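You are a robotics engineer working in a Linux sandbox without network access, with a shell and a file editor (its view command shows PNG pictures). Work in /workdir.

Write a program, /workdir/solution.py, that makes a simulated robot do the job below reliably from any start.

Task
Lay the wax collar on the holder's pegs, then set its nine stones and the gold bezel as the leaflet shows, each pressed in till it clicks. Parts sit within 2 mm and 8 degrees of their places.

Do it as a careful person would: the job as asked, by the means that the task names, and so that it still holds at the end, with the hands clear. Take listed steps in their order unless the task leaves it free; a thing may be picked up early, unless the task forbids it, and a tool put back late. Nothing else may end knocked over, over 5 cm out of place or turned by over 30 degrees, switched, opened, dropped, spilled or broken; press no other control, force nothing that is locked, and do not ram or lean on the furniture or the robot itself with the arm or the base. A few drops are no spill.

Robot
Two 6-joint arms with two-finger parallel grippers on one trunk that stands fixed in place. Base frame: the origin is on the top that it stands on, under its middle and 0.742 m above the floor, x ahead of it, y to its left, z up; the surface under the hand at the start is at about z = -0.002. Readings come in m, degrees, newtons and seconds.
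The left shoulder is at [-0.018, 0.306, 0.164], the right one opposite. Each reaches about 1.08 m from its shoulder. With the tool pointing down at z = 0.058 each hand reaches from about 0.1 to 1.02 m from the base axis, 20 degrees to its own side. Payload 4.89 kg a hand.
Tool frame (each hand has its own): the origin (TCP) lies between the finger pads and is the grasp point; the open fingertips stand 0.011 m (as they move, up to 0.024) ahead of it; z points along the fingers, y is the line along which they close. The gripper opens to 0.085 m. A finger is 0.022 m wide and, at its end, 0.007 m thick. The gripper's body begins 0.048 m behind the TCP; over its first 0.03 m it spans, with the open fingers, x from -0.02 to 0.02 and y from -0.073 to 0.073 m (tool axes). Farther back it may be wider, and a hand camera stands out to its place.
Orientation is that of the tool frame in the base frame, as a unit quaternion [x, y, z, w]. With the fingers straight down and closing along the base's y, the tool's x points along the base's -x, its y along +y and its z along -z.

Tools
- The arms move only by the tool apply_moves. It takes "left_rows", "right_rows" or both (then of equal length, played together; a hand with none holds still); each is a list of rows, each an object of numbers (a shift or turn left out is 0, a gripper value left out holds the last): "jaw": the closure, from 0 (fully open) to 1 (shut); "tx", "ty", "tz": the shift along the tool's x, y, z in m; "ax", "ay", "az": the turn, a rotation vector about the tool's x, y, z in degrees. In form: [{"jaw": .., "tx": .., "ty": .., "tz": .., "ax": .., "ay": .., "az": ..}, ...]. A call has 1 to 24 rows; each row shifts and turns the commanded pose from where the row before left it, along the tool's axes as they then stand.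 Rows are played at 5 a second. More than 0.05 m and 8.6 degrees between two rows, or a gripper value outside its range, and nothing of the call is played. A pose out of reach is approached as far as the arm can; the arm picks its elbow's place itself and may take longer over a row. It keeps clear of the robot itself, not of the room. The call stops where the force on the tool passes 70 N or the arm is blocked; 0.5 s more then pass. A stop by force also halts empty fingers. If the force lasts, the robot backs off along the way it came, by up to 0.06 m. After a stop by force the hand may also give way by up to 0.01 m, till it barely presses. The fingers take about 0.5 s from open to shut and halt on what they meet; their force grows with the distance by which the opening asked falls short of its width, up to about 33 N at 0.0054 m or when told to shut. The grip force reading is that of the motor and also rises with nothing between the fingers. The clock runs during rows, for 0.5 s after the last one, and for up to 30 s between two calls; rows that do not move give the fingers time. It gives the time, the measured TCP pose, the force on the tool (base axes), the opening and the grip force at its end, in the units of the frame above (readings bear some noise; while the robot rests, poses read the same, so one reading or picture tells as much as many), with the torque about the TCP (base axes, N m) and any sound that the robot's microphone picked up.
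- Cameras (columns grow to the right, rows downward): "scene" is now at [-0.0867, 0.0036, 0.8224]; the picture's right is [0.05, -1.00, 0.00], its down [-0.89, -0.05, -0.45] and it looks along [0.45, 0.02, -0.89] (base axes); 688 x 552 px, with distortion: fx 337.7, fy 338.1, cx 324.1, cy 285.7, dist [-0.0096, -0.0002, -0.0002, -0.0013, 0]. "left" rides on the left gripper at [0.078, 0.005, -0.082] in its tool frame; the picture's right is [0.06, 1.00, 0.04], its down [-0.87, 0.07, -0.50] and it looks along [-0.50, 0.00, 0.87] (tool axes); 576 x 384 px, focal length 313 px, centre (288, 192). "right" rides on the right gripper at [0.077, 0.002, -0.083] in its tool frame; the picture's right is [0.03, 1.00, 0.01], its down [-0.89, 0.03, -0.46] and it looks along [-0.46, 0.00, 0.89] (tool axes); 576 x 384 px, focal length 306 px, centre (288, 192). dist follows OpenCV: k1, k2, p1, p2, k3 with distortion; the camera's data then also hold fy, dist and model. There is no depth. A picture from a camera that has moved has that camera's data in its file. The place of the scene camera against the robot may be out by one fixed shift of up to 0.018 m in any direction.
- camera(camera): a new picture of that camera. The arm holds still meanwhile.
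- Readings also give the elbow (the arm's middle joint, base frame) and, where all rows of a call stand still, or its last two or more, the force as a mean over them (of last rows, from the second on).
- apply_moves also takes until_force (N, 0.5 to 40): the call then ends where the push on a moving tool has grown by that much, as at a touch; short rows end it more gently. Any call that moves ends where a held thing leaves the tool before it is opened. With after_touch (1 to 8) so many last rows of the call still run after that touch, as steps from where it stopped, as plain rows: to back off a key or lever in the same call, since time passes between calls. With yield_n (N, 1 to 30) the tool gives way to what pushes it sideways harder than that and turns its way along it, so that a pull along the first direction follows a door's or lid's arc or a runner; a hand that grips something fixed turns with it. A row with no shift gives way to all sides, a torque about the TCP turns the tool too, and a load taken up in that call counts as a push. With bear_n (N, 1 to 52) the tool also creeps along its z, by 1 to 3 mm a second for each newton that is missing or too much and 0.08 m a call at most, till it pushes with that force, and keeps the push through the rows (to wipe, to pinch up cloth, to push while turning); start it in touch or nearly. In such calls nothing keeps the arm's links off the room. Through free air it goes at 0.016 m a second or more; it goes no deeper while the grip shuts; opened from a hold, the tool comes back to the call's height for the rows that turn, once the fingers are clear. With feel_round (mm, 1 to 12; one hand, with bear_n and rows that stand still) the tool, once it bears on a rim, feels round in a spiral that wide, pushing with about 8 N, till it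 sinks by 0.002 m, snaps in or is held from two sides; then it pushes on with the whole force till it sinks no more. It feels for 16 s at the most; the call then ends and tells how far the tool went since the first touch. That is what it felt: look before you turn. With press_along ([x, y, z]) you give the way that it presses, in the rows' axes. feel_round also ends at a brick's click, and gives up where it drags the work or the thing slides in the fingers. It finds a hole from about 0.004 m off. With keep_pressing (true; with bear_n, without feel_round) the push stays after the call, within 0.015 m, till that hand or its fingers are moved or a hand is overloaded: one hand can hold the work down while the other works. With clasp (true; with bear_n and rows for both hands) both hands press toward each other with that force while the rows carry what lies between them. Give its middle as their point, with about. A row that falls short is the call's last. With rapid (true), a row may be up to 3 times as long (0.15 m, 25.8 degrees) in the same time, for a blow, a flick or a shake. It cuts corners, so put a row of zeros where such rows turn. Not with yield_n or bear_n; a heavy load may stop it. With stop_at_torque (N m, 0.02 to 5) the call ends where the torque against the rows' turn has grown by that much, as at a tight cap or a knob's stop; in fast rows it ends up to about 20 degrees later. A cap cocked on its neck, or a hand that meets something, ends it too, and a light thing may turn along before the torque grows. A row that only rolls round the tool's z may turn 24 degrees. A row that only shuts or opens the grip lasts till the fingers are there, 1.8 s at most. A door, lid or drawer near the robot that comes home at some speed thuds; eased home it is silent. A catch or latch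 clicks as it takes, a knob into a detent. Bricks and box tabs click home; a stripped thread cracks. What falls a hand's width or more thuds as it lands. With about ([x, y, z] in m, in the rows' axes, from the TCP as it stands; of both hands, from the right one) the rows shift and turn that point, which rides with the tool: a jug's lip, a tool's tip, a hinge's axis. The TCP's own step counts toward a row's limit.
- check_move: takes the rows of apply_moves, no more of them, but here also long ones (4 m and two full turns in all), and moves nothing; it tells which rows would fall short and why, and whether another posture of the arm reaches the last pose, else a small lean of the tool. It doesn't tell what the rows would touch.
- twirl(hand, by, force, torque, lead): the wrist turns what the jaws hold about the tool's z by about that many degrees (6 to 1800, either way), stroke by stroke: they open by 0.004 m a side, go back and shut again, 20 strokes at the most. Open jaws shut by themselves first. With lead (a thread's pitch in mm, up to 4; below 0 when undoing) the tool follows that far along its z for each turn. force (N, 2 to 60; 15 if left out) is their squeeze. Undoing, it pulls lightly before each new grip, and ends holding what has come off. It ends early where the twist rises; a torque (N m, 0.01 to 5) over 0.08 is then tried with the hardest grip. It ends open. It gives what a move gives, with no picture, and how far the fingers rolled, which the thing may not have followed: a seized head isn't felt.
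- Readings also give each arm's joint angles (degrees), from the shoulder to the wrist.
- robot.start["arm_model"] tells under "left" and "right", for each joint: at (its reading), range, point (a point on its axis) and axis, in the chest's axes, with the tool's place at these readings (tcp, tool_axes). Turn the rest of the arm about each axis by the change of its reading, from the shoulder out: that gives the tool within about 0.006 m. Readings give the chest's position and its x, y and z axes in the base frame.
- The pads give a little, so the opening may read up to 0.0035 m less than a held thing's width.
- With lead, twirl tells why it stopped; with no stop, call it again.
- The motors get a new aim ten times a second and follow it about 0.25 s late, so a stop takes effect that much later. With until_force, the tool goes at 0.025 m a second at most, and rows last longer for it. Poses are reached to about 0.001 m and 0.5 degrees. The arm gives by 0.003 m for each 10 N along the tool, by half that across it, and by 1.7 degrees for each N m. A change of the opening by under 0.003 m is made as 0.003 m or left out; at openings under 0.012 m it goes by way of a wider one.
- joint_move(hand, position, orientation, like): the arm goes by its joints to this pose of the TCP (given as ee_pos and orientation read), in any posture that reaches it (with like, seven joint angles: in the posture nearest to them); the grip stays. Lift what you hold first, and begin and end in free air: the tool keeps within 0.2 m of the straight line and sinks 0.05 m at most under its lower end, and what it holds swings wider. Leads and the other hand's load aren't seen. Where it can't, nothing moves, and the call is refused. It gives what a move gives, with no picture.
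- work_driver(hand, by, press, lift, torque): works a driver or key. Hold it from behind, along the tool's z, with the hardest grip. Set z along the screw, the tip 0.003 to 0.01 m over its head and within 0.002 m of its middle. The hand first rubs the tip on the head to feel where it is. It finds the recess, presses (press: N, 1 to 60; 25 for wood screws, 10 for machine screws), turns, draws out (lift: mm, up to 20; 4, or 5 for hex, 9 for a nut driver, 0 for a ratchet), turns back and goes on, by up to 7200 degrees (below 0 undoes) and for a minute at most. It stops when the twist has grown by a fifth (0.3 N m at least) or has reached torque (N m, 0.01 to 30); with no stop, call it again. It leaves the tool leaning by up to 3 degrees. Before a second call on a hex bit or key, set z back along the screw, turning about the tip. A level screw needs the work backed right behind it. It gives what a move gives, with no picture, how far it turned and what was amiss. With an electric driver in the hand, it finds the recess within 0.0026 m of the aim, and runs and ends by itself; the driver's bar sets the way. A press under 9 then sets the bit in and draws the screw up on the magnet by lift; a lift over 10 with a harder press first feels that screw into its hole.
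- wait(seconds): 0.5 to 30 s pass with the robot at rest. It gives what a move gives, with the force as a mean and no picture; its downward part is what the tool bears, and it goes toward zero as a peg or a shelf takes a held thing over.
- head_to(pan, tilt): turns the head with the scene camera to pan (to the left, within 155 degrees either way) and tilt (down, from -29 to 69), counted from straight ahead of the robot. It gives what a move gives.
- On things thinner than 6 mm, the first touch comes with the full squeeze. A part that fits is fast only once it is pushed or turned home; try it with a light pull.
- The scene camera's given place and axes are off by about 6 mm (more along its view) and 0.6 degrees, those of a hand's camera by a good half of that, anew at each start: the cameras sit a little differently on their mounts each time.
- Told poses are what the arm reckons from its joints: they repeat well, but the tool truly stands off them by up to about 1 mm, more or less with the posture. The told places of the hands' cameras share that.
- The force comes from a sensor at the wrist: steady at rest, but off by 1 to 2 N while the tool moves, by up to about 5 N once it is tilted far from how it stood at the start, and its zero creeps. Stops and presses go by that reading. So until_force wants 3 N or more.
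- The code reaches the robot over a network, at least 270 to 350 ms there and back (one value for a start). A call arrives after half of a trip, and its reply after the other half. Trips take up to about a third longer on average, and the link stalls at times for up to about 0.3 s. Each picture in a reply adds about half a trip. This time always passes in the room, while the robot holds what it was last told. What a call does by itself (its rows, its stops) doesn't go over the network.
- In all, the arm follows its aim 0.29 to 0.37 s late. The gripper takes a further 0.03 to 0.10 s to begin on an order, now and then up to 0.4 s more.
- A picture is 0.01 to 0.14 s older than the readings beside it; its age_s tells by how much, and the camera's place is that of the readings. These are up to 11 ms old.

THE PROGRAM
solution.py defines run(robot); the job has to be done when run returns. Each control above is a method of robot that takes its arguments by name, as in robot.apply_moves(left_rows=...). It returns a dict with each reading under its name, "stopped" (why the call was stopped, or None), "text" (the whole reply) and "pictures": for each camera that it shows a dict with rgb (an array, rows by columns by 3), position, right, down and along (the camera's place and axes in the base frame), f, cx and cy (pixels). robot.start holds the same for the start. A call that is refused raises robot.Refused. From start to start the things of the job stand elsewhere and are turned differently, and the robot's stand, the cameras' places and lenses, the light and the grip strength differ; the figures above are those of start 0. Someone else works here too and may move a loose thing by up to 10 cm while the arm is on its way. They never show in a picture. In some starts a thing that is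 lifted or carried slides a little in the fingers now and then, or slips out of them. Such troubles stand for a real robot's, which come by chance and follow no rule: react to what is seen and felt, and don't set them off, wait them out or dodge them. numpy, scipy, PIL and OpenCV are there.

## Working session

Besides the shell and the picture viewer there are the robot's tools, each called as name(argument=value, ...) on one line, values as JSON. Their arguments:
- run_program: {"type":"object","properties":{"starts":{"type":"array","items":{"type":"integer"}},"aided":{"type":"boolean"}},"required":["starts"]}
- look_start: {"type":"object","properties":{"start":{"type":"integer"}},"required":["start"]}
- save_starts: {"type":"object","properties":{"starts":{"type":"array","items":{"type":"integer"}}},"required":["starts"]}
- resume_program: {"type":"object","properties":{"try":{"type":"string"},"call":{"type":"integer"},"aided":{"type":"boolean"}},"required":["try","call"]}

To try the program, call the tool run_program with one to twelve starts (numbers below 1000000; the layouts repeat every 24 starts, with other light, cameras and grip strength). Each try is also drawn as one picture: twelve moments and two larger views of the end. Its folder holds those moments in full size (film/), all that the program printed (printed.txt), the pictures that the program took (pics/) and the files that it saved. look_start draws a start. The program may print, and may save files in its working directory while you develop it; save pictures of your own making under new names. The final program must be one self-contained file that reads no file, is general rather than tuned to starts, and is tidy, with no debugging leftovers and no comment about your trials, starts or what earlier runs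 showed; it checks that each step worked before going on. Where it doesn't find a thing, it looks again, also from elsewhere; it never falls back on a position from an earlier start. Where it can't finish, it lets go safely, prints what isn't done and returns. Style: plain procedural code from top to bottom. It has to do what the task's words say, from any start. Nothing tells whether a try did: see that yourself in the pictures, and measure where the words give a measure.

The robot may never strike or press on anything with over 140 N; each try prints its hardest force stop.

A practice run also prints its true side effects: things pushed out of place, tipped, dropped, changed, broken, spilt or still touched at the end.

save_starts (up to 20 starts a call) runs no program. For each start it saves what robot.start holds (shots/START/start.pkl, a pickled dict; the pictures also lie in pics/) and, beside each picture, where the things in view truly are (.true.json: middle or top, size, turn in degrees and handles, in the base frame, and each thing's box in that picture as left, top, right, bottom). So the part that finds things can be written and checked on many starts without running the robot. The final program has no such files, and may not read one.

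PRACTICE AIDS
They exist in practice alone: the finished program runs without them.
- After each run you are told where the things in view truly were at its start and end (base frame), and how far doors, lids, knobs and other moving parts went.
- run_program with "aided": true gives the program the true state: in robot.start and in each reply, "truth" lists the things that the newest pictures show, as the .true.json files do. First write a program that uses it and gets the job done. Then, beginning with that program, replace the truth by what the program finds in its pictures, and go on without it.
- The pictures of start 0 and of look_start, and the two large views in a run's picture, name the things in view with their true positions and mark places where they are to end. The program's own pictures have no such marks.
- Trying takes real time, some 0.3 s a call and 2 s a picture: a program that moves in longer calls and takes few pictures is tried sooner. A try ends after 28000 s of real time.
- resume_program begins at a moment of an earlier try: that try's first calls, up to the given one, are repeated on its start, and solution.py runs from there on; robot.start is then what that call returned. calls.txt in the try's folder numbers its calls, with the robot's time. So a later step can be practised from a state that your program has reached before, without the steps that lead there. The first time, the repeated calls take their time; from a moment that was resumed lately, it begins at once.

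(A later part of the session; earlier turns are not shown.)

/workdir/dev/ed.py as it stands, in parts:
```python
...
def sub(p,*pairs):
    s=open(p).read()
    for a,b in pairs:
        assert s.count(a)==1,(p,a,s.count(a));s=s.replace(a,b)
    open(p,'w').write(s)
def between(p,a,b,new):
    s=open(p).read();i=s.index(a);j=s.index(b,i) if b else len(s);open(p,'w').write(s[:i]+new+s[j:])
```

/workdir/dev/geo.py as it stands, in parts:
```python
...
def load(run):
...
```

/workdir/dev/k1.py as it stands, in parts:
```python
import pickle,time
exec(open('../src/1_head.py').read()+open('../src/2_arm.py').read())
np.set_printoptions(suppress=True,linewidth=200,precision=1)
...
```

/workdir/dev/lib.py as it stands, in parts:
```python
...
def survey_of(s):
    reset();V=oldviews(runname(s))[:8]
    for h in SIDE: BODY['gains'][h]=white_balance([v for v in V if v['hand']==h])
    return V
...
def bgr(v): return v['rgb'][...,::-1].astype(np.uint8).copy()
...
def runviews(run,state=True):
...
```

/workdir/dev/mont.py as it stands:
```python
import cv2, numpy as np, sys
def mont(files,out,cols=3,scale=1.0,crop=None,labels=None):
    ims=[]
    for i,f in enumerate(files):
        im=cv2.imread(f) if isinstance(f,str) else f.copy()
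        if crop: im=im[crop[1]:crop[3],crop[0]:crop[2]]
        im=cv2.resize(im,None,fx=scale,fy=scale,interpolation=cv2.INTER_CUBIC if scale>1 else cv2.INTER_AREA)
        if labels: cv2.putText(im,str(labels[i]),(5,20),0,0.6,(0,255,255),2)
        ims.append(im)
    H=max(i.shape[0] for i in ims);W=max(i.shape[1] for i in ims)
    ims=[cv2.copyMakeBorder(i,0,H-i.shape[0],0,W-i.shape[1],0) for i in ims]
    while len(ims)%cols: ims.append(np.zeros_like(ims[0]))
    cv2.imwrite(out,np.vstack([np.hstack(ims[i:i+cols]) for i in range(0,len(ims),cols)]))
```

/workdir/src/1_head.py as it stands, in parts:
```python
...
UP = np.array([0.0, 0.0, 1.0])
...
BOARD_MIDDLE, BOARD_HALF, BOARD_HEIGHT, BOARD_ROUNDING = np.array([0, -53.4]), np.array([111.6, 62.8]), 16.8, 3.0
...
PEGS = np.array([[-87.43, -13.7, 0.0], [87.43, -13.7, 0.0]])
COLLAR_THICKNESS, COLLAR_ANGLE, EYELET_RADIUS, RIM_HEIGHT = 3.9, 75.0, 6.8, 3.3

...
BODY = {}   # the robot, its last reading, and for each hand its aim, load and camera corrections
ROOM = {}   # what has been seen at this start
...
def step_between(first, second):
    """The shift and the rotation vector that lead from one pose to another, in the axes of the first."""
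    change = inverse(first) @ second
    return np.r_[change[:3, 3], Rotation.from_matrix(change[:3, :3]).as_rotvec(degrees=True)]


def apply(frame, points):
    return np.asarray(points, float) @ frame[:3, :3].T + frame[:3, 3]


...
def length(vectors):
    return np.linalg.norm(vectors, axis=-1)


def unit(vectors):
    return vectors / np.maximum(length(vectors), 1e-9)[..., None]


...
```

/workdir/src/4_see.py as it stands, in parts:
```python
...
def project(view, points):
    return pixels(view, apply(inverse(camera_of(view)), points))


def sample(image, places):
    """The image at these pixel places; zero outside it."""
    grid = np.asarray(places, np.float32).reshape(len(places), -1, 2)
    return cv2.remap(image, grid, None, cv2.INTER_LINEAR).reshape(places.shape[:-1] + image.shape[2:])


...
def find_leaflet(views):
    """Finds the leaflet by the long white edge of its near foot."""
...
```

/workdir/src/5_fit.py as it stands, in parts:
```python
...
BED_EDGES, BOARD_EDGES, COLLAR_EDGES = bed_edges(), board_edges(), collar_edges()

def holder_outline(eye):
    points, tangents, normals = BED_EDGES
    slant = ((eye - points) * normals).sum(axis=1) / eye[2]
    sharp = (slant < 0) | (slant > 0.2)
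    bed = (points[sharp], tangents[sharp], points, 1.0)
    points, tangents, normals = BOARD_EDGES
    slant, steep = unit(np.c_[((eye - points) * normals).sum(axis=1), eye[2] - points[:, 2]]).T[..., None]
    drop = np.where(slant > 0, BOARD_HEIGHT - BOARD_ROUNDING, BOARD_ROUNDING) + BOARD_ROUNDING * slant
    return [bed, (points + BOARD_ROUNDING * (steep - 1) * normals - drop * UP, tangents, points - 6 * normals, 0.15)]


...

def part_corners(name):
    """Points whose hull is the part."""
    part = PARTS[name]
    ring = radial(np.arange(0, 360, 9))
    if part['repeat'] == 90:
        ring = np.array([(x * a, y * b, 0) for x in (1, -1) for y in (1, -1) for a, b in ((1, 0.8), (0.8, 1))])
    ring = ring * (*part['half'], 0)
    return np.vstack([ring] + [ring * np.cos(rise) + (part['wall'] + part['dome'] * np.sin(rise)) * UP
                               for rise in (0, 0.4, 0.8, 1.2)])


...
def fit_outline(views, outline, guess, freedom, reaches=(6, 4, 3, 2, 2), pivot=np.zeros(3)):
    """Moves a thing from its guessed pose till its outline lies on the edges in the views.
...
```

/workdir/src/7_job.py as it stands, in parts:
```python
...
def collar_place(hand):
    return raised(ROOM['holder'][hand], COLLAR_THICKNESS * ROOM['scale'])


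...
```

```bash
cd /workdir/dev && cat > e.py <<'EOF'
from ed import *
between('5_fit.py','def holder_outline(eye):','def part_corners(name):','''def rounded_outline(edges, eye, thickness, rounding):
    """Where the line of sight grazes a plate with rounded edges."""
    points, _, normals = edges
    slant, steep = unit(np.c_[((eye - points) * normals).sum(axis=1), eye[2] - points[:, 2]]).T[..., None]
    drop = np.where(slant > 0, thickness - rounding, rounding) + rounding * slant
    return points + rounding * (steep - 1) * normals - drop * UP


def holder_outline(eye):
    points, tangents, normals = BED_EDGES
    slant = ((eye - points) * normals).sum(axis=1) / eye[2]
    sharp = (slant < 0) | (slant > 0.2)
    bed = (points[sharp], tangents[sharp], points, 1.0)
    points, tangents, normals = BOARD_EDGES
    return [bed, (rounded_outline(BOARD_EDGES, eye, BOARD_HEIGHT, BOARD_ROUNDING), tangents, points - 6 * normals, 0.15)]


def collar_outline(eye):
    points, tangents, normals = COLLAR_EDGES
    return [(rounded_outline(COLLAR_EDGES, eye, COLLAR_THICKNESS, COLLAR_ROUNDING), tangents, points - 2 * normals, 0.15)]


''')
sub('1_head.py',("COLLAR_THICKNESS, COLLAR_ANGLE, EYELET_RADIUS, RIM_HEIGHT = 3.9, 75.0, 6.8, 3.3","COLLAR_THICKNESS, COLLAR_ROUNDING, COLLAR_ANGLE, EYELET_RADIUS, RIM_HEIGHT = 3.9, 1.0, 75.0, 6.8, 3.3"))
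EOF
cat ed.py; python e.py; grep -n "def part_corners" ../src/5_fit.py
cat > g4.py <<'EOF'
from lib import *
import lib
D=[]
for run in ['027_start22','027_start10','027_start2','027_start3','027_start7','027_start11','027_start15','027_start0','024_start1','024_start9','024_start20']:
    ns=[int(l.split()[0]) for l in open(f'/workdir/runs/{run}/trace.txt') if 'locate_collar' in l]
    A=runviews(run)
    V=[v for v in A if v['n']>=ns[-1]][:2]
    D.append((V,dict(ROOM),dict(BODY)))
pickle.dump(D,open('g4.pkl','wb'))
EOF
python g4.py
cat > g5.py <<'EOF'
from lib import *
import lib
D=pickle.load(open('g4.pkl','rb'))
E0=[e.copy() for e in COLLAR_EDGES]
eye=np.min([length(E0[0][:,:2]-q[:2]) for q in PEGS],0)<7.2
for R,dw,dr in [(0,0,0),(1,0,0),(1.5,0,0),(1.95,0,0),(1,-.1,0),(1.5,0,-.15),(1.5,0.1,-.15)]:
    lib.COLLAR_ROUNDING=R;COLLAR_EDGES[0]=E0[0]+(dw*E0[2]+dr*unit(E0[0]))*~eye[:,None]
    o=[]
    for V,r,b in D:
        ROOM.update(r);BODY.update(b);P=collar_place(V[0]['hand'])
        f=fit_outline(V,collar_outline,P,(1,1,0,0,0,1))
        g=fit_outline(V,collar_outline,P,(8,8,8,6,6,5),pivot=np.array([0,-65,0]))
        o.append(np.r_[f['match'],step_between(P,f['pose'])[[0,1,5]],g['match'],step_between(P,g['pose'])])
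    o=np.array(o);print(R,dw,dr,o.mean(0),o.std(0))
EOF
python g5.py
```

```text
import os;os.chdir('/workdir/src')
def sub(p,*pairs):
    s=open(p).read()
    for a,b in pairs:
        assert s.count(a)==1,(p,a,s.count(a));s=s.replace(a,b)
    open(p,'w').write(s)
def between(p,a,b,new):
    s=open(p).read();i=s.index(a);j=s.index(b,i) if b else len(s);open(p,'w').write(s[:i]+new+s[j:])
60:def part_corners(name):
0 0 0 [ 0.82 -0.02 -0.08  0.03  0.85 -0.02 -0.23  0.04  0.75  0.06  0.03] [0.04 0.27 0.27 0.15 0.02 0.32 0.31 0.25 0.43 0.22 0.18]
1 0 0 [ 0.86 -0.1  -0.09 -0.    0.88 -0.03 -0.03  0.35  0.02  0.08  0.02] [0.02 0.33 0.26 0.16 0.02 0.28 0.26 0.23 0.4  0.15 0.16]
1.5 0 0 [ 0.82 -0.12 -0.07 -0.01  0.87 -0.04  0.1   0.58 -0.3   0.07  0.01] [0.05 0.41 0.27 0.17 0.02 0.29 0.25 0.24 0.42 0.14 0.16]
1.95 0 0 [ 0.76 -0.12 -0.03  0.02  0.85 -0.04  0.23  0.79 -0.58  0.06 -0.01] [0.06 0.46 0.28 0.19 0.02 0.31 0.24 0.25 0.48 0.13 0.17]
1 -0.1 0 [ 0.83 -0.1  -0.08  0.    0.87 -0.05  0.02  0.31 -0.34  0.06  0.01] [0.04 0.37 0.25 0.16 0.02 0.3  0.24 0.25 0.43 0.14 0.17]
1.5 0 -0.15 [ 0.81 -0.12 -0.26 -0.03  0.87 -0.06 -0.06  0.85 -0.23  0.05  0.  ] [0.05 0.44 0.29 0.18 0.01 0.3  0.25 0.25 0.42 0.13 0.17]
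1.5 0.1 -0.15 [ 0.84 -0.12 -0.27 -0.06  0.88 -0.05 -0.08  0.88  0.12  0.05  0.01] [0.03 0.4  0.29 0.17 0.02 0.28 0.27 0.22 0.38 0.15 0.17]
```

```bash
cd /workdir/dev && awk '$1>=150 && $1<=166' ../runs/027_start11/trace.txt | cut -c1-260; echo; awk '$1>=155 && $1<=170' ../runs/027_start15/trace.txt | cut -c1-260; echo; awk '$1>=290 && $1<=320' ../runs/027_start0/trace.txt | cut -c1-260; cat ../src/3_move.py
```

```text
 150   grip_as_seen(right gold bezel <0.2 0.0 27.5 y-90.2 t0.1>) -> <0.2 0.0 27.5 y-90.2 t0.1>
 151    fit_outline((view) outline <261.3 14.0 48.6 y93.1 t0.2>) -> {pose:<260.9 14.0 48.6 y93.1 t0.2> scale:1.02 match:0.79}
 151   glide(right <261.3 13.8 65.5 y2.9 t0.1> 8.00) -> True | <261.4 13.8 65.2 y2.9 t0.1> F[0.1, -0.1, 1.0] op28.8 g66.4  
 152   lower_until_touch(right <261.3 13.8 58.5 y2.9 t0.1> 3) -> 1.76
 152    glide(right <261.3 13.8 55.5 y2.9 t0.1> 1.50 until_force=3) -> False | <261.6 14.0 60.3 y2.9 t0.1> F[0.1, 0.3, 1.4] op28.8 g66.3  d): the force on the tool changed by as much as 
 153   push(right 24) -> False | <261.6 13.9 60.2 y2.9 t0.3> F[-1.0, 1.4, 8.3] op28.8 g66.2  
 154   push(right 34) -> False | <261.6 14.2 60.2 y2.9 t0.0> F[-1.2, -1.3, 8.9] op28.8 g66.8  
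 155  open_to(right 33.80) -> None | <261.6 14.2 60.2 y2.9 t0.0> F[0.0, 0.4, 0.7] op33.6 g0.0  
 156  glide(right <261.3 13.6 87.7 y2.9 t0.3> 8.00) -> True | <261.6 13.5 87.1 y2.9 t0.1> F[0.0, 0.2, 0.0] op33.6 g0.1  
 157  press_home(right gold bezel <261.1 13.8 31.1 y-86.9 t0.0> 0.00) -> True
 157   open_to(right 28.11) -> None | <261.5 13.5 87.0 y2.9 t0.0> F[0.0, 0.0, -0.1] op27.6 g0.0  
 158   travel(right <261.1 13.8 71.1 y-86.9 t0.0>) -> True | <261.7 13.6 70.8 y-87.0 t0.2> F[0.1, 0.4, 0.9] op27.6 g0.1  
 160   lower_until_touch(right <261.1 13.8 62.1 y-86.9 t0.0> 3) -> 1.02
 160    glide(right <261.1 13.8 59.1 y-86.9 t0.0> 1.50 until_force=3) -> False | <261.5 13.6 63.1 y-87.0 t0.2> F[0.3, 0.0, 1.3] op27.6 g0.2  d): the force on the tool changed by as much as 
 161   push(right 34) -> False | <262.2 13.6 63.0 y-87.0 t0.1> F[-2.4, -0.8, 7.3] op27.6 g0.7  
 162   push(right 52) -> True | <262.1 13.0 62.3 y-87.0 t0.1> F[0.1, -0.5, 2.8] op26.0 g0.0 snap nd): the force on the tool passed its limit at 7
 163   glide(right <261.1 13.8 87.1 y-86.9 t0.0> 8.00) -> True | <260.9 13.9 86.8 y-87.0 t0.1> F[0.3, 0.1, 0.3] op29.2 g0.1  
 164 set_part(square stone 20.20) -> True
 164  check_sighting(square stone [308.0, -268.0, 6.78]) -> (right <308.1 -270.0 4.9 y48.3 t0.0> view)
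 164   look_at(right [308.0, -268.0, 6.78] 170 -87.00 15) -> view
 164    open_to(right 0) -> None | <260.8 13.9 86.6 y-87.0 t0.1> F[0.2, 0.1, 0.2] op0.0 g50.8  
 165    travel(right <314.4 -339.5 74.2 y-87.0 t15.0>) -> True | <314.6 -339.1 73.0 y-86.8 t15.2> F[0.4, 0.4, 1.1] op0.0 g50.4  

 156   grip_as_seen(right gold bezel <-0.4 0.0 27.6 y90.2 t0.0>) -> <-0.4 0.0 27.6 y90.2 t0.0>
 157    fit_outline((view) outline <291.5 -87.8 49.8 y-85.8 t0.1>) -> {pose:<291.9 -88.0 49.8 y-85.8 t0.1> scale:1.03 match:0.76}
 157   glide(right <291.0 -87.6 66.5 y4.7 t0.0> 8.00) -> True | <291.2 -88.0 66.5 y4.9 t0.1> F[-0.2, 0.1, 0.1] op28.8 g97.2  
 158   lower_until_touch(right <291.0 -87.6 59.5 y4.7 t0.0> 3) -> 2.17
 158    glide(right <291.0 -87.6 56.5 y4.7 t0.0> 1.50 until_force=3) -> False | <291.3 -87.8 61.7 y4.9 t0.1> F[0.0, -0.1, 0.2] op28.8 g97.3  d): the force on the tool changed by as much as 
 159   push(right 24) -> False | <291.4 -87.6 61.6 y4.9 t0.1> F[-1.8, -1.0, 8.7] op28.8 g97.6  
 160   push(right 34) -> False | <291.5 -87.5 61.6 y4.9 t0.3> F[-5.2, -0.1, 9.4] op28.8 g97.6  
 161  open_to(right 33.80) -> None | <291.5 -87.5 61.6 y4.9 t0.1> F[-0.5, -0.2, 0.0] op33.6 g0.1  
 162  glide(right <291.1 -87.8 89.1 y4.9 t0.1> 8.00) -> True | <291.3 -87.7 88.8 y4.9 t0.1> F[0.1, 0.4, -0.2] op33.6 g0.1  
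 163  press_home(right gold bezel <291.4 -87.6 31.9 y-85.4 t0.0> 0.00) -> True
 163   open_to(right 28.42) -> None | <291.3 -87.7 88.8 y4.9 t0.1> F[0.1, 0.5, -0.3] op28.8 g0.4  
 164   travel(right <291.4 -87.6 72.0 y94.6 t0.0>) -> True | <291.5 -87.6 71.9 y94.6 t0.1> F[0.4, 0.1, -0.5] op28.8 g0.2  
 166   lower_until_touch(right <291.4 -87.6 63.0 y94.6 t0.0> 3) -> 1.66
 166    glide(right <291.4 -87.6 60.0 y94.6 t0.0> 1.50 until_force=3) -> False | <291.5 -88.1 64.7 y94.6 t0.1> F[0.3, 0.2, 0.9] op28.8 g0.1  d): the force on the tool changed by as much as 
 167   push(right 34) -> False | <291.5 -88.3 64.6 y94.6 t0.4> F[-0.5, 1.6, 5.9] op28.8 g0.3  
 168   push(right 52) -> True | <292.2 -89.2 63.5 y94.6 t0.2> F[-0.8, 1.7, 3.8] op28.1 g0.0 snap 
 169   glide(right <291.4 -87.6 88.0 y94.6 t0.0> 8.00) -> True | <292.2 -88.7 87.8 y94.6 t0.2> F[0.0, 0.3, -0.6] op28.1 g0.2  
 170 set_part(square stone 20.20) -> True
 170  check_sighting(square stone [458.0, -242.0, 7.32]) -> (right <458.3 -240.7 0.0 y35.9 t0.0> view)
 170   look_at(right [458.0, -242.0, 7.32] 170 94.62 15) -> view
 170    open_to(right 0) -> None | <292.4 -88.6 88.5 y94.6 t0.2> F[0.2, 0.7, -0.5] op0.0 g77.6  

 290   spot_parts((view) gold bezel [..]) -> ((0.88 [153.0, -12.0, 6.26]))
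 290   look_at(right [153.0, -12.0, 6.26] 165 -50.26 -25) -> view
 290    travel(right <150.8 -13.6 86.6 y-50.3 t25.0>) -> True | <151.3 -13.6 86.5 y-50.3 t24.8> F[0.2, -0.6, -0.9] op0.0 g19.7  
 293   fit_part((view view) gold bezel [153.0, -12.0, 6.26]) -> {pose:<153.2 -11.7 -0.9 y5.8 t0.0> scale:1.00 match:0.90}
 293  take_part(right gold bezel <153.2 -11.7 -0.9 y5.8 t0.0> view) -> <0.2 0.0 27.4 y-90.1 t0.1>
 293   open_to(right 35.10) -> None | <151.3 -13.6 86.5 y-50.3 t24.8> F[0.4, -0.7, -0.9] op34.9 g0.1  
 294   travel(right <153.2 -11.7 48.7 y-84.2 t0.0>) -> True | <153.4 -11.9 48.8 y-84.3 t0.2> F[-0.1, -0.1, -0.4] op34.9 g0.1  
 296    glide(right <153.2 -11.7 48.7 y-84.2 t0.0>) -> True | <153.4 -11.9 48.8 y-84.3 t0.2> F[-0.1, -0.1, -0.4] op34.9 g0.1  
 298   fit_outline((view) outline <153.2 -11.7 -0.9 y5.8 t0.0>) -> {pose:<153.3 -11.6 -1.1 y6.3 t0.0> scale:1.00 match:0.94}
 298   glide(right <153.3 -11.6 35.6 y-83.7 t0.0> 8.00) -> True | <153.6 -12.3 35.8 y-83.8 t0.1> F[0.0, -0.4, 0.4] op34.9 g0.1  
 299   lower_until_touch(right <153.3 -11.6 26.6 y-83.7 t0.0> 8) -> -5.16
 299    glide(right <153.3 -11.6 18.6 y-83.7 t0.0> 1.50 until_force=3) -> False | <153.8 -11.6 21.4 y-83.8 t0.1> F[0.0, -0.4, 0.0] op34.9 g0.1  nd): the force on the tool changed by as much as
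 300   glide(right <153.3 -11.6 26.5 y-83.7 t0.0> 5.00) -> True | <153.6 -11.8 26.2 y-83.8 t0.1> F[-0.3, 0.4, -0.1] op34.9 g0.0  
 301   open_to(right 0) -> None | <153.6 -11.8 26.2 y-83.8 t0.1> F[-0.3, 0.2, 0.1] op28.0 g33.6  
 302   glide(right <153.4 -11.7 51.4 y-83.8 t0.0> 8.00) -> True | <153.6 -12.0 51.1 y-83.8 t0.1> F[0.5, 0.1, -0.4] op28.0 g32.8  
 303  put_in_seat(right gold bezel <271.1 11.2 30.0 y-89.0 t0.0> 0.00 <0.2 0.0 27.4 y-90.1 t0.1>) -> True
 303   travel(right <271.4 11.2 75.4 y0.9 t0.1>) -> True | <271.3 11.1 75.3 y0.8 t0.2> F[0.3, 0.0, -0.2] op28.0 g32.2  
 305   grip_as_seen(right gold bezel <0.2 0.0 27.4 y-90.1 t0.1>) -> <0.2 0.0 27.4 y-90.1 t0.1>
 306    fit_outline((view) outline <271.0 11.0 47.9 y90.9 t0.0>) -> {pose:<271.1 11.0 47.9 y90.9 t0.0> scale:1.00 match:0.99}
 306   glide(right <271.4 11.2 64.4 y0.9 t0.1> 8.00) -> True | <271.4 10.8 64.3 y0.8 t0.2> F[0.1, 0.2, 0.3] op28.0 g33.1  
 307   lower_until_touch(right <271.4 11.2 57.4 y0.9 t0.1> 3) -> 3.33
 307    glide(right <271.4 11.2 54.4 y0.9 t0.1> 1.50 until_force=3) -> False | <271.3 10.8 60.7 y0.8 t0.2> F[-0.1, -0.3, 0.7] op28.0 g32.8  d): the force on the tool changed by as much as 
 308   feel_for_seat(right 3) -> None | <272.6 11.5 54.8 y0.9 t1.5> F[-0.1, -0.3, 1.2] op28.0 g33.0  d): it sank and bears again, or is held from two
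 309   push(right 24) -> False | <272.7 11.3 54.4 y0.9 t1.3> F[-0.7, -1.4, 5.8] op28.0 g32.9  
 310   push(right 34) -> False | <272.9 11.1 53.9 y0.9 t1.1> F[-1.1, 2.1, 5.9] op28.4 g32.8  
 311  open_to(right 33.40) -> None | <272.6 11.1 55.5 y0.9 t1.1> F[-0.4, -0.1, 5.8] op33.2 g0.1  
 312  glide(right <272.4 11.0 81.9 y0.9 t1.3> 8.00) -> True | <272.5 10.0 81.6 y0.9 t1.2> F[-0.2, -0.5, -0.3] op33.6 g0.1  
 313  press_home(right gold bezel <271.1 11.2 30.0 y-89.0 t0.0> 0.00) -> True
 313   open_to(right 27.60) -> None | <272.5 10.0 81.5 y0.9 t1.2> F[-0.2, -0.4, -0.3] op27.6 g0.1  
 314   travel(right <271.1 11.2 69.9 y-89.0 t0.0>) -> True | <271.9 11.4 69.3 y-89.0 t0.2> F[0.2, 0.2, 0.5] op27.6 g0.0  
 316   lower_until_touch(right <271.1 11.2 60.9 y-89.0 t0.0> 3) -> 0.13
 316    glide(right <271.1 11.2 57.9 y-89.0 t0.0> 1.50 until_force=3) -> False | <271.2 11.1 61.0 y-89.0 t0.1> F[-0.2, 0.1, 0.8] op27.6 g0.4  d): the force on the tool changed by as much as 
 317   push(right 34) -> False | <271.3 11.6 61.2 y-88.9 t0.3> F[0.2, -1.5, 6.1] op24.4 g0.1  
 318   push(right 52) -> False | <271.7 11.7 61.1 y-88.9 t0.3> F[0.2, -0.5, 3.9] op24.4 g0.1  
 319   glide(right <271.1 11.2 85.9 y-89.0 t0.0> 8.00) -> True | <270.6 11.8 85.8 y-88.9 t0.3> F[0.2, -0.2, 0.2] op27.6 g0.1  
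 320 set_part(square stone 20.20) -> True
 320  check_sighting(square stone [452.0, -284.0, 6.26]) -> (right <449.5 -283.5 -1.6 y36.8 t0.0> view)
 320   look_at(right [452.0, -284.0, 6.26] 170 -88.87 15) -> view
 320    open_to(right 0) -> None | <270.6 11.8 85.7 y-88.9 t0.3> F[0.3, -0.3, 0.1] op0.0 g26.7  
# ---------------------------------------------------------------- moving

def reading(hand, name):
    return BODY['reading'][f'{hand}_{name}']


def tool_now(hand):
    return pose(np.array(reading(hand, 'ee_pos')) * 1000, Rotation.from_quat(reading(hand, 'orientation')).as_matrix())


def opening_now(hand):
    return reading(hand, 'opening') * 1000


def play(hand, rows, **options):
    """Plays rows; tells whether they ran to their end."""
    for first in range(0, len(rows), 24):
        BODY['reading'] = BODY['robot'].apply_moves(**{f'{hand}_rows': rows[first:first + 24]}, **options)
        BODY['sounds'] += [sound for sound in ('snap', 'pop') if sound in str(BODY['reading'].get('heard'))]
        if BODY['reading']['stopped']:
            return False
    return True


def open_to(hand, opening):
    play(hand, [dict(jaw=float(np.clip(1 - opening / FULL_OPENING, 0, 1))), {}, {}])


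def rows_along(path):
    steps = [step_between(*pair) / (1000, 1000, 1000, 1, 1, 1) for pair in zip(path, path[1:])]
    return [dict(zip(('tx', 'ty', 'tz', 'ax', 'ay', 'az'), step.tolist())) for step in steps]


def follow(hand, path, **options):
    """Moves the tool through these poses; tells whether it got to the last.

    Rows count from the robot's aim, which isn't told and which the arm meets only roughly.
    So the aim is reckoned along, and drawn toward the measured pose after each move.
    """
    ended = play(hand, rows_along([BODY['aim'][hand]] + path) + [{}, {}], **options)
    tool = tool_now(hand)
    miss = step_between(tool, path[-1])
    arrived = ended and length(miss[:3]) < 8 and length(miss[3:]) < 2
    limit = np.array([0.3, 0.3, 0.3, 0.22, 0.22, 0.22])
    BODY['aim'][hand] = tool @ step_pose(np.where(np.abs(miss) < 3 * limit, np.clip(0.7 * miss, -limit, limit), 0))
    return arrived


def glide(hand, goal, stride=25.0, **options):
    return follow(hand, straight(BODY['aim'][hand], goal, stride), **options)


def swung(hand, first, second, stride):
    """The poses on the way from one posture to another, without the first."""
    change = np.abs(second - first)
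    way = length([np.radians(change[0]) * (max(first[1], second[1]) + 50), change[1], change[2]]) + 4.3 * change[4]
    twist = abs((second - first) @ (1, 0, 0, 0, 0, -1)) + change[0] / 2 + change[3] + change[4]
    count = int(max(way, 5.3 * twist) / stride) + 1
    return [tool_of(hand, posture) for posture in np.linspace(first, second, count + 1)[1:]]


def gaps_at(hand, tool, fingers, others):
    """The arm's clearance from the robot and from the room."""
    body = body_gap(hand, tool, fingers, others)
    return np.array([body, room_gap(hand, tool, fingers) if body > -np.inf else body])


def routes(hand, goal, stride):
    """Yields clear ways to a pose, the lowest first: straight up, round the arm's base, and straight down."""
    start = BODY['aim'][hand]
    fingers = np.vstack(finger_boxes(opening_now(hand)) + BODY['load'])
    others = rest_of_body(hand, tool_now(OTHER[hand]))

    def clear(path):
        least = np.min([gaps_at(hand, path[k], fingers, others) for k in (0, -1)] + [(8, 20)], axis=0) - 2
        return least[0] > -40 and all((gaps_at(hand, tool, fingers, others) > least).all() for tool in path)

    for height in (CARRY_HEIGHT, 180, 350):
        ends = [raised(end, max(0, ROOM['table'] + height - end[2, 3])) for end in (start, goal)]
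        rise, sink = straight(start, ends[0], stride), straight(ends[1], goal, stride)
        if not (clear([start] + rise) and clear([ends[1]] + sink)):
            continue
        first, last = (posture_of(hand, end) for end in ends)
        detours = [[np.r_[stop[0], reach, stop[2:]] for stop in between]
                   for between in ([(first + last) / 2], [first, last]) for reach in (420, 330, 520, 250)]
        for detour in [[]] + detours:
            stops = [first] + detour + [last]
            across = [tool for pair in zip(stops, stops[1:]) for tool in swung(hand, *pair, stride)]
            if clear([ends[0]] + across):
                yield rise + across, sink


def in_reach(hand, path):
    """Asks the robot whether it can follow this path."""
    path = [BODY['aim'][hand]] + path
    picked = np.unique(np.linspace(0, len(path) - 1, 25).round().astype(int))
    try:
        reply = BODY['robot'].check_move(**{f'{hand}_rows': rows_along([path[k] for k in picked])})
    except BODY['robot'].Refused:
        return False
    return 'fall short' not in reply['text']


def travel(hand, goal, then=(), stride=40.0):
    """Takes the tool to a pose from which it can go on to those in then; tells whether it got there."""
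    for across, sink in islice(routes(hand, goal, stride), 4):
        if in_reach(hand, across + sink + list(then)):
            if len(sink) == 1:
                return follow(hand, across + sink)
            return follow(hand, across) and glide(hand, goal)
    return False


def park(hand):
    goal = tool_of(hand, PARKED)
    for _ in range(3):
        if length(step_between(tool_now(hand), goal)) < 20 or travel(hand, goal):
            return True
    return False


def fits(hand, tool, opening=0.0, load=(), room=10.0):
    """Whether the arm has room in this pose while the other is parked."""
    fingers = np.vstack(finger_boxes(opening) + list(load))
    others = rest_of_body(hand, tool_of(OTHER[hand], PARKED))
    return bool((gaps_at(hand, tool, fingers, others) > (0, room)).all())
```

```bash
cd /workdir/dev && cat tilts.py | head -30; python - <<'EOF'
import glob,json
for s in list(range(24))+[49,50,51,52]:
    T={}
    for f in glob.glob(f'/workdir/shots/{s}/**/*.true.json',recursive=True):
        d=json.load(open(f))
        for t in (d if isinstance(d,list) else d.get('things',[])):
            if 'centre' in t: T[t['name']+str(t['centre'])]=t
    print(s,[(t['name'],t['tilt']) for t in T.values() if t.get('tilt',0)>3])
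EOF
cat ../src/4_see.py
```

```text
import json,glob,os
def things(s): return list({t['name']+str(t['centre']):t for f in glob.glob(f'/workdir/shots/{s}/pics/*.true.json') for t in (lambda j:j if isinstance(j,list) else j.get('things',[]))(json.load(open(f)))}.values())
S=sorted(map(int,os.listdir('/workdir/shots')))
if __name__=='__main__':
  for k in range(24):
    print(k,end=': ')
    for s in S:
        if s%24==k:
            T=things(s);print(s,[(t['name'][:11],t['tilt']) for t in T if t.get('tilt',0)>3] or '',*[(round(t['centre'][0]*1e3),round(t['centre'][1]*1e3),round(t['yaw'])) for t in T if 'collar' in t['name']],end='; ')
    print()
0 []
1 []
2 []
3 []
4 []
5 []
6 []
7 []
8 []
9 []
10 []
11 [('round stone', 38)]
12 []
13 []
14 []
15 [('small oval stone', 90)]
16 []
17 []
18 []
19 []
20 []
21 []
22 []
23 []
49 []
50 []
51 []
52 []
# ---------------------------------------------------------------- pictures

def view_of(hand, picture, tool, opening, other_tool):
    """A picture with its camera, and a mask of where the robot isn't in it."""
    axes = np.array([picture[name] for name in ('right', 'down', 'along')]).T
    rgb = np.asarray(picture['rgb'], np.float32)
    view = dict(hand=hand, rgb=rgb, tool=tool, f=picture['f'], centre=np.array([picture['cx'], picture['cy']]) - 0.5,
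                told=pose(np.array(picture['position']) * 1000, Rotation.from_matrix(axes).as_matrix()),
                smooth=cv2.GaussianBlur(rgb, (0, 0), 1.0), free=np.ones(rgb.shape[:2], np.float32))
    for box in finger_boxes(opening, 1.5):
        cover(view['free'], view, apply(tool, box))
    upper, _ = arm_balls(hand, tool) or (POLE, None)
    for *place, radius in np.vstack([POLE, upper, *(arm_balls(OTHER[hand], other_tool) or ())]):
        cover(view['free'], view, place + 1.15 * radius * BALL)
    return view


BALL = unit(np.array([[x, y, z] for x in (-1, 0, 1) for y in (-1, 0, 1) for z in (-1, 0, 1)], float))


def camera_of(view):
    return view['told'] @ BODY['mount'][view['hand']]


def pixels(view, seen):
    """Where points that are given in the camera's frame lie in the picture."""
    return np.clip(seen[..., :2] / np.maximum(seen[..., 2:], 1e-3) * view['f'] + view['centre'], -9999, 9999)


def project(view, points):
    return pixels(view, apply(inverse(camera_of(view)), points))


def sample(image, places):
    """The image at these pixel places; zero outside it."""
    grid = np.asarray(places, np.float32).reshape(len(places), -1, 2)
    return cv2.remap(image, grid, None, cv2.INTER_LINEAR).reshape(places.shape[:-1] + image.shape[2:])


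def cover(mask, view, points):
    """Blanks in a mask what the hull of these points hides."""
    seen = apply(inverse(camera_of(view)), points)
    if seen[:, 2].min() > 5:
        cv2.fillConvexPoly(mask, cv2.convexHull(np.rint(pixels(view, seen)).astype(np.int32)), 0)


def hue_of(rgb):
    """The logs of red and of blue over green; grey is zero."""
    logs = np.log(rgb + 6)
    return logs[..., ::2] - logs[..., 1:2]


TABLE_RGB = np.array([85, 103, 113], np.float32)
TABLE_HUE = hue_of(TABLE_RGB)


def white_balance(views):
    """The gains that turn the commonest colour into the table's."""
    colours = np.vstack([view['smooth'][::4, ::4][view['free'][::4, ::4] > 0] for view in views])
    hues = hue_of(colours)
    counts, edges, _ = np.histogram2d(*hues.T, 100, [[-1, 1], [-1, 1]])
    peak = np.unravel_index(cv2.GaussianBlur(counts, (0, 0), 1.5).argmax(), counts.shape)
    return TABLE_RGB / np.median(colours[length(hues - edges[list(peak)] - 0.01) < 0.06], axis=0)


def colours_at(view, points):
    """At these points the hue, the log of the brightness against the table's, and whether they are seen."""
    places = project(view, points)
    rgb = sample(view['smooth'], places) * BODY['gains'][view['hand']]
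    light = np.log((rgb.mean(axis=-1) + 6) / (TABLE_RGB.mean() + 6))
    return hue_of(rgb), light, sample(view['free'], places) > 0.99


def behind_leaflet(view, points):
    """Which of these points the leaflet hides."""
    eye = camera_of(view)[:3, 3]
    corners = np.array([[x, y, z] for x, z in ((-0.005, 0), (0.23, 0.66), (0.47, 0)) for y in (-0.51, 0.51)])
    corners = apply(ROOM['leaflet'], corners * ROOM['leaflet width'])
    level = points[..., 2].mean()
    shadow = eye + (corners - eye) * (eye[2] - level) / np.maximum(eye[2] - corners[:, 2:], 10)
    outline = cv2.convexHull(shadow[:, :2].astype(np.float32))[:, 0]
    inward = (np.roll(outline, -1, axis=0) - outline) @ [[0, 1], [-1, 0]]
    return (points[..., :2] @ inward.T > (outline * inward).sum(axis=1)).all(axis=-1)


def likeness(hue, wanted, strictness=1.5):
    """From 0 for grey and other colours to 1 for the wanted colour."""
    along = hue @ wanted
    across = hue @ (-wanted[1], wanted[0])
    return np.clip((along - strictness * np.abs(across)) / np.dot(wanted, wanted), 0, 1)


def looks_bare(hue, light):
    """The table's blue, or the dark grey of the flat plates on it."""
    return (length(hue - TABLE_HUE) < 0.12) | ((length(hue - TABLE_HUE / 4) < 0.2) & (light < -0.25))


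def looks_white(hue, light):
    return (length(hue - (0.03, -0.05)) < 0.17) & (light > 0.0)


# ---------------------------------------------------------------- the map of the table

MAP_CELL = 2.0
MAP = np.dstack(np.meshgrid(np.arange(-90, 810, MAP_CELL), np.arange(-720, 720, MAP_CELL), [0.0], indexing='ij'))


def map_value(values, points):
    cells = np.rint((points[..., :2] - MAP[0, 0, :2]) / MAP_CELL).astype(int)
    cells = np.clip(cells, 0, np.array(values.shape) - 1)
    return values[cells[..., 0], cells[..., 1]]


def level(height):
    """The map's points at this height over the table."""
    return MAP + (ROOM['table'] + height) * UP


def mosaic(views, points, measure, leaflet_hides=True):
    """The mean of measure(hue, light) at these points, over the views that show them."""
    total = count = 0
    for view in views:
        hue, light, seen = colours_at(view, points)
        if leaflet_hides:
            seen &= ~behind_leaflet(view, points)
        total, count = total + measure(hue, light) * seen, count + seen
    return (total / np.maximum(count, 1)).astype(np.float32)


def best_match(values, outside, radius, yaws, height):
    """Finds a shape on the map, given the distance of points from it. Gives its contrast and its pose."""
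    steps = np.arange(-radius // MAP_CELL, 1 - (-radius // MAP_CELL)) * MAP_CELL
    patch = np.dstack(np.meshgrid(steps, steps, [0.0], indexing='ij'))
    best = (-np.inf, None)
    for yaw in yaws:
        distance = outside(patch @ turn(z=yaw))
        inner, rim = distance < 0, (distance > 0) & (distance < 12)
        scores = cv2.filter2D(values, -1, inner / inner.sum() - rim / rim.sum(), borderType=cv2.BORDER_CONSTANT)
        cell = np.unravel_index(scores.argmax(), scores.shape)
        if scores[cell] > best[0]:
            best = (scores[cell], pose(MAP[cell] + (ROOM['table'] + height) * UP, turn(z=yaw)))
    return best


def find_leaflet(views):
    """Finds the leaflet by the long white edge of its near foot."""
    def outside(points):
        return np.where((np.abs(points[..., 1]) < 170) & (points[..., 0] < 9), -points[..., 0], np.inf)

    def papery(hue, light):
        return 0.5 * looks_white(hue, light) + 0.5 * ~looks_bare(hue, light)

    contrast, foot = best_match(mosaic(views, level(0), papery, False), outside, 180, np.arange(-40.0, 41.0), 0)
    if contrast < 0.55:
        return False
    along = np.arange(-400, 401)
    face = np.array([[(z / 2.75, y, z) for y in along] for z in range(6, 60, 3)])
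    filled = mosaic(views, apply(foot, face), looks_bare, False).mean(axis=0) < 0.45
    runs, _ = ndimage.label(ndimage.binary_closing(filled, np.ones(15)) | (np.abs(along) < 100))
    ends = along[runs == runs[400]][[0, -1]]
    ROOM['leaflet'], ROOM['leaflet width'] = foot @ pose((0, ends.mean(), 0)), np.ptp(ends) + 4.0
    return True


def spot_holder(views):
    """The holder's rough pose: the wooden board, turned so that its reddish bed lies right."""
    def outside(points):
        return box_distance([np.abs(points[..., k]) - BOARD_HALF[k] * ROOM['scale'] for k in (0, 1)])

    top = BOARD_HEIGHT + BED_HEIGHT
    wood = mosaic(views, level(BOARD_HEIGHT), lambda hue, _: likeness(hue, (0.25, -0.35), 0.5))
    contrast, middle = best_match(wood, outside, 150, np.arange(0, 180, 3.0), top)
    red = mosaic(views, level(top), lambda hue, _: hue[..., 0])
    bed = ARC_RADIUS * ROOM['scale'] * radial(np.linspace(-80, 80, 40))
    ways = [middle @ pose(axes=turn(z=yaw)) @ pose((0, -BOARD_MIDDLE[1] * ROOM['scale'], 0)) for yaw in (0, 180)]
    return max(ways, key=lambda way: map_value(red, apply(way, bed)).mean()) if contrast > 0.5 else None


def collar_half_width(angles):
    share = (np.asarray(angles) / COLLAR_ANGLE) ** 2
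    return 18.3 - 11.7 * share + 2.0 * share ** 2


def spot_collar(views, height=16):
    """The collar's rough pose, from its green crescent."""
    def outside(points):
        x, y = points[..., 0] / ROOM['scale'], points[..., 1] / ROOM['scale'] - 55
        angle = np.abs(np.degrees(np.arctan2(x, -y)))
        across = np.abs(np.hypot(x, y) - ARC_RADIUS) - collar_half_width(np.minimum(angle, 85))
        return np.maximum(across, 1.5 * (angle - 85))

    green = mosaic(views, level(height), lambda hue, _: likeness(hue, (-0.45, -0.22), 0.8))
    contrast, middle = best_match(green, outside, 120, np.arange(0, 360, 3.0), height)
    return middle @ pose((0, 55 * ROOM['scale'], 0)) if contrast > 0.3 else None


def disc(diameter):
    return cv2.getStructuringElement(cv2.MORPH_ELLIPSE, (int(diameter) | 1,) * 2)


def map_clutter(views, collar):
    """Maps the distance from whatever else is bulky: from what hides a wide patch of table in most views."""
    bulky = mosaic(views, level(0), lambda hue, light: ~looks_bare(hue, light)) > 0.6
    bulky &= holder_distance(level(0)) > 25
    known = [(apply(collar, (0, -55, 0)), 130), ((0, 0), 100), (HUB, 140), (HUB * (1, -1, 1), 140)]
    for middle, radius in known:
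        bulky &= length(MAP[..., :2] - middle[:2]) > radius
    bulky = cv2.morphologyEx(bulky.astype(np.uint8), cv2.MORPH_CLOSE, disc(40 / MAP_CELL))
    bulky = cv2.morphologyEx(bulky, cv2.MORPH_OPEN, disc(56 / MAP_CELL)) > 0
    bulky[-1] = True
    blue = mosaic(views, level(0), lambda hue, _: length(hue - TABLE_HUE) < 0.12)
    on_table = blue[np.abs(MAP[:, 0, 0] - 300) < 150].mean(axis=0) > 0.6
    ROOM['open'] = ndimage.distance_transform_edt(ndimage.median_filter(blue, 3) > 0.6) * MAP_CELL
    ROOM['wall'] = max(OWN_WIDTH, MAP[0, on_table, 1].max(initial=0) - 55)
    ROOM['clutter'] = (ndimage.distance_transform_edt(~bulky) - ndimage.distance_transform_edt(bulky)) * MAP_CELL


def around(values, radius):
    """For each cell the values on a circle round it, sorted."""
    shifts = np.rint(radius * radial(np.arange(0, 360, 30))[:, :2]).astype(int)
    return np.sort([np.roll(values, shift, (0, 1)) for shift in shifts], axis=0)


def spot_parts(views, name, points):
    """The places on a grid of points where something of this part's colour and size lies, the likeliest first."""
    def colour(hue, light):
        if part['hue'] is None:
            return light + 1 - 2.5 * np.clip(length(hue) - 0.08, 0, 0.4)
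        return likeness(hue, part['hue'], 1.0 if part['dome'] else 0.5)

    part = PARTS[name]
    cell = length(points[0, 1] - points[0, 0]) / ROOM['scale']
    small, large = np.array(part['half']) / cell
    values = mosaic(views, points, colour)
    outside = around(cv2.GaussianBlur(values, (0, 0), 1.5 / cell), 1.15 * large + 6 / cell)[-4]
    if part['dome']:
        scores = cv2.GaussianBlur(values, (0, 0), 0.45 * small) - outside
    else:
        ring = around(cv2.dilate(values, disc(5 / cell)), (small + large) / 2 - 1.4 / cell)[1:7].mean(axis=0)
        scores = cv2.GaussianBlur(ring - np.maximum(outside, cv2.blur(values, (3, 3))), (0, 0), 1.5 / cell)
    bare = mosaic(views, points, lambda hue, light: 0.4 + 0.6 * looks_bare(hue, light))
    scores *= around(bare, 1.15 * large + 6 / cell)[3:9].mean(axis=0)
    x, y, _ = np.moveaxis(apply(inverse(ROOM['holder']['right']), points) / ROOM['scale'], -1, 0)
    on_tab = np.maximum(np.abs(np.abs(x) - TAB_MIDDLE[0]), np.abs(y - TAB_MIDDLE[1])) < TAB_HALF
    peaks = (scores == cv2.dilate(scores, disc(3 * large))) & (scores > 0.12) & ~(on_tab & (part['hue'] is None))
    peaks &= map_value(ROOM['clutter'], points) > -6
    return sorted(zip(scores[peaks].tolist(), points[peaks]), key=lambda found: -found[0])
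```

```bash
cd /workdir/dev && cat > g6.py <<'EOF'
from lib import *
ims=[]
for s in range(24):
    V=survey_of(s)
    if not find_leaflet(V): print('no',s);continue
    W=ROOM['leaflet width']
    face=np.array([[(z/2.75,y,z) for y in np.linspace(W/2,-W/2,380)] for z in np.linspace(0.62*W,0,250)])
    P=apply(ROOM['leaflet'],face)
    st=pickle.load(open(f'/workdir/shots/{s}/start.pkl','rb'));p=st['pictures']['scene']
    ax=np.array([p[n] for n in('right','down','along')]);q=(P-np.array(p['position'])*1e3)@ax.T
    uv=q[...,:2]/q[...,2:]*p['f']+(p['cx'],p['cy'])
    im=sample(np.asarray(p['rgb'],np.float32),uv)
    best=max(V,key=lambda v:sample(v['free'],project(v,P)).mean());m=sample(best['free'],project(best,P))>.99
    im[m]=sample(best['rgb'],project(best,P))[m]
    ims.append(im[...,::-1].astype(np.uint8))
ims+=[ims[0]*0]*(24-len(ims))
cv2.imwrite('/workdir/view/a.png',np.vstack([np.hstack(ims[i:i+4]) for i in range(0,24,4)]))
EOF
python g6.py
```

```text
(no output)
```

View /workdir/view/a.png

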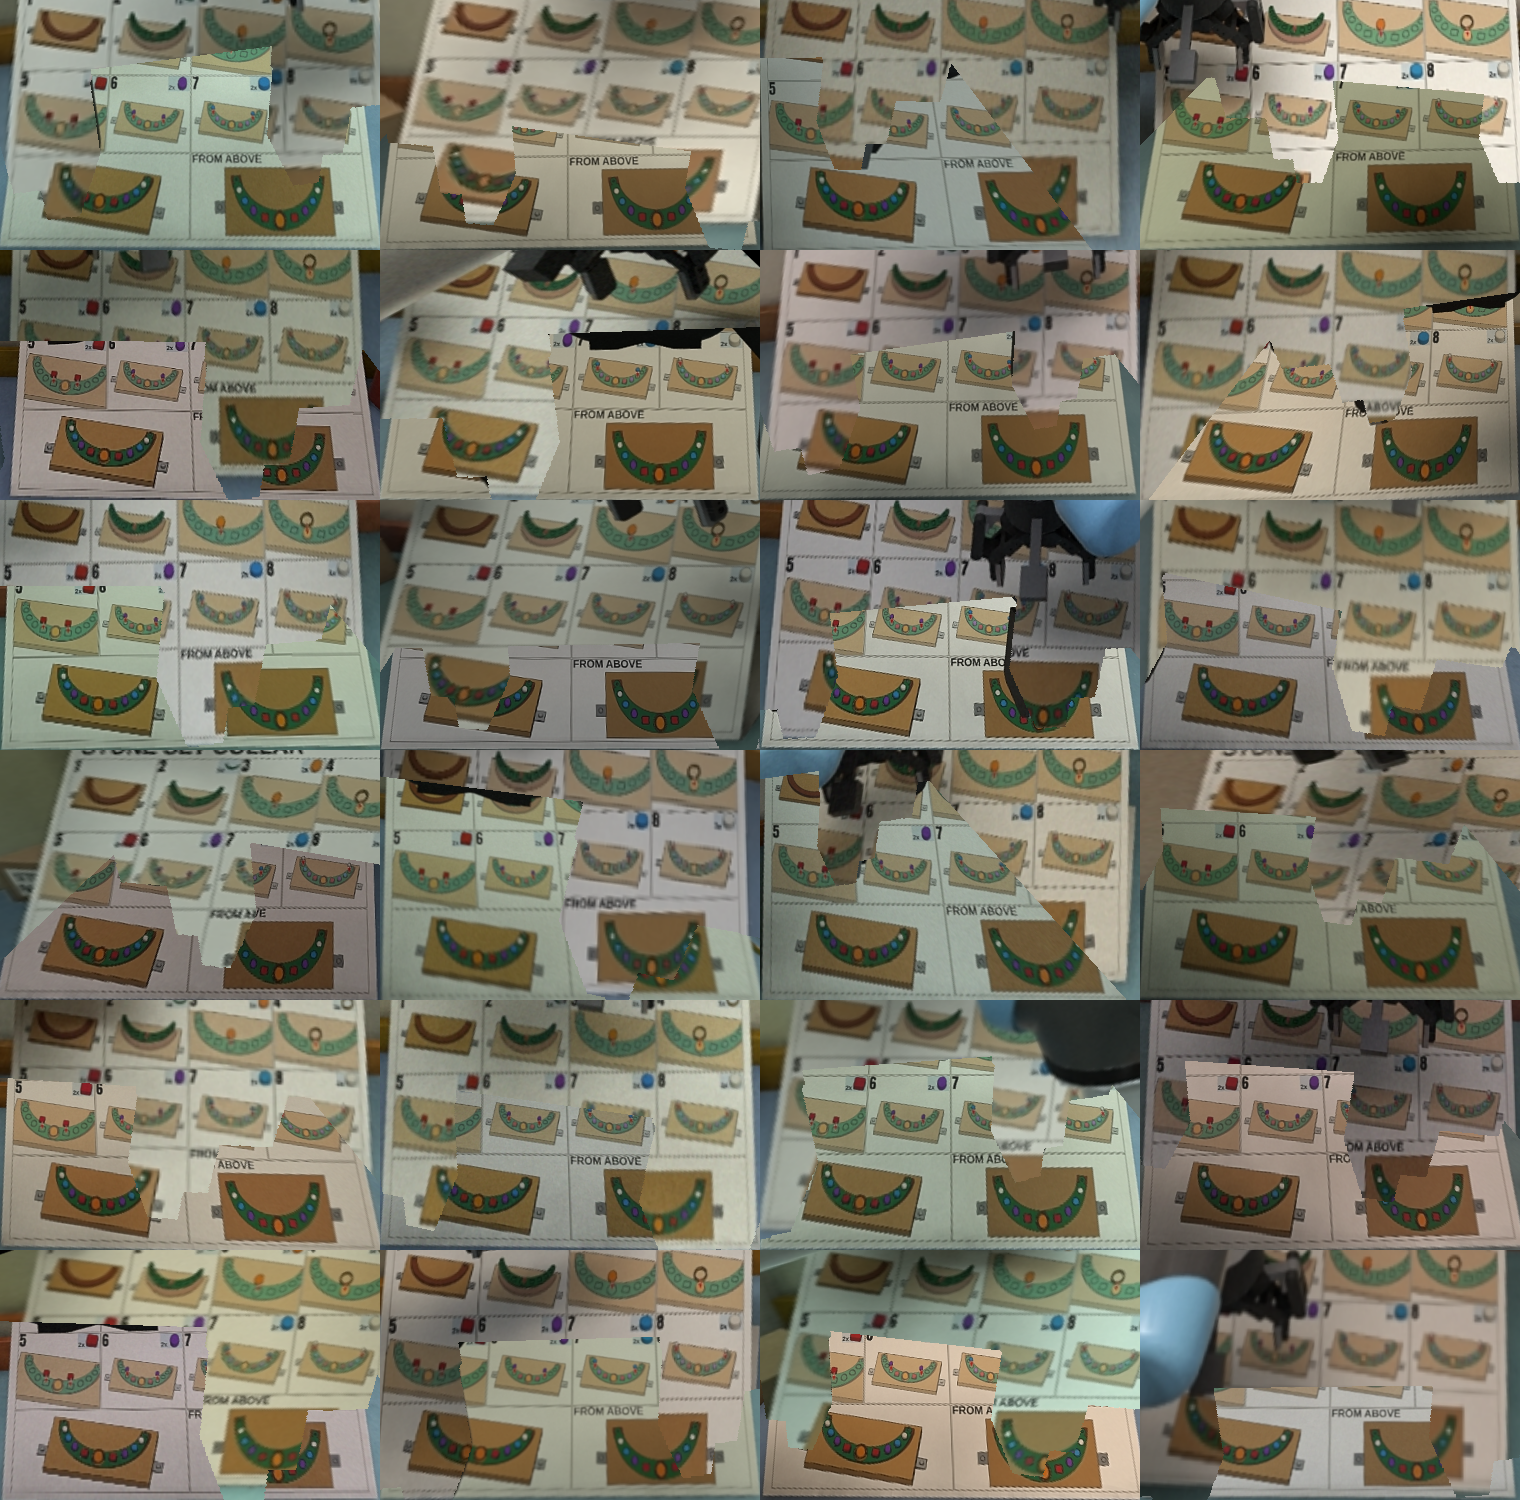

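```bash
cd /workdir/dev && cat > g7.py <<'EOF'
from lib import *
def crop(v,p,half=42,z=4):
    c=project(v,np.array(p,float)).round().astype(int)-half
    return cv2.warpAffine(bgr(v),np.array([[z,0,-z*c[0]],[0,z,-z*c[1]]],float),(2*half*z,)*2,flags=cv2.INTER_CUBIC)
rows=[]
V=runviews('027_start0')
def seq(V,a,b,name):
    o=[]
    for v in V:
        if a<=v['n']<=b:
            T=[t for t in v['truth'] if name in t['name']]
            t=min(T,key=lambda t:length(np.array(t['centre'])*1e3-v['tool'][:3,3])) if T else None
            if t: o.append(crop(v,np.array(t['centre'])*1e3,48,4));print(v['n'],t['tilt'])
    return np.hstack((o+[o[0]*0]*4)[:4])
rows=[seq(V,208,220,'bezel'),seq(V,286,306,'bezel')]
V=runviews('027_start11');rows.append(seq(V,131,151,'bezel'))
cv2.imwrite('/workdir/view/a.png',np.vstack(rows))
EOF
python g7.py
```

```text
210 0
213 0
219 0
286 180
289 180
292 180
297 180
305 180
134 0
137 0
142 0
150 0
```

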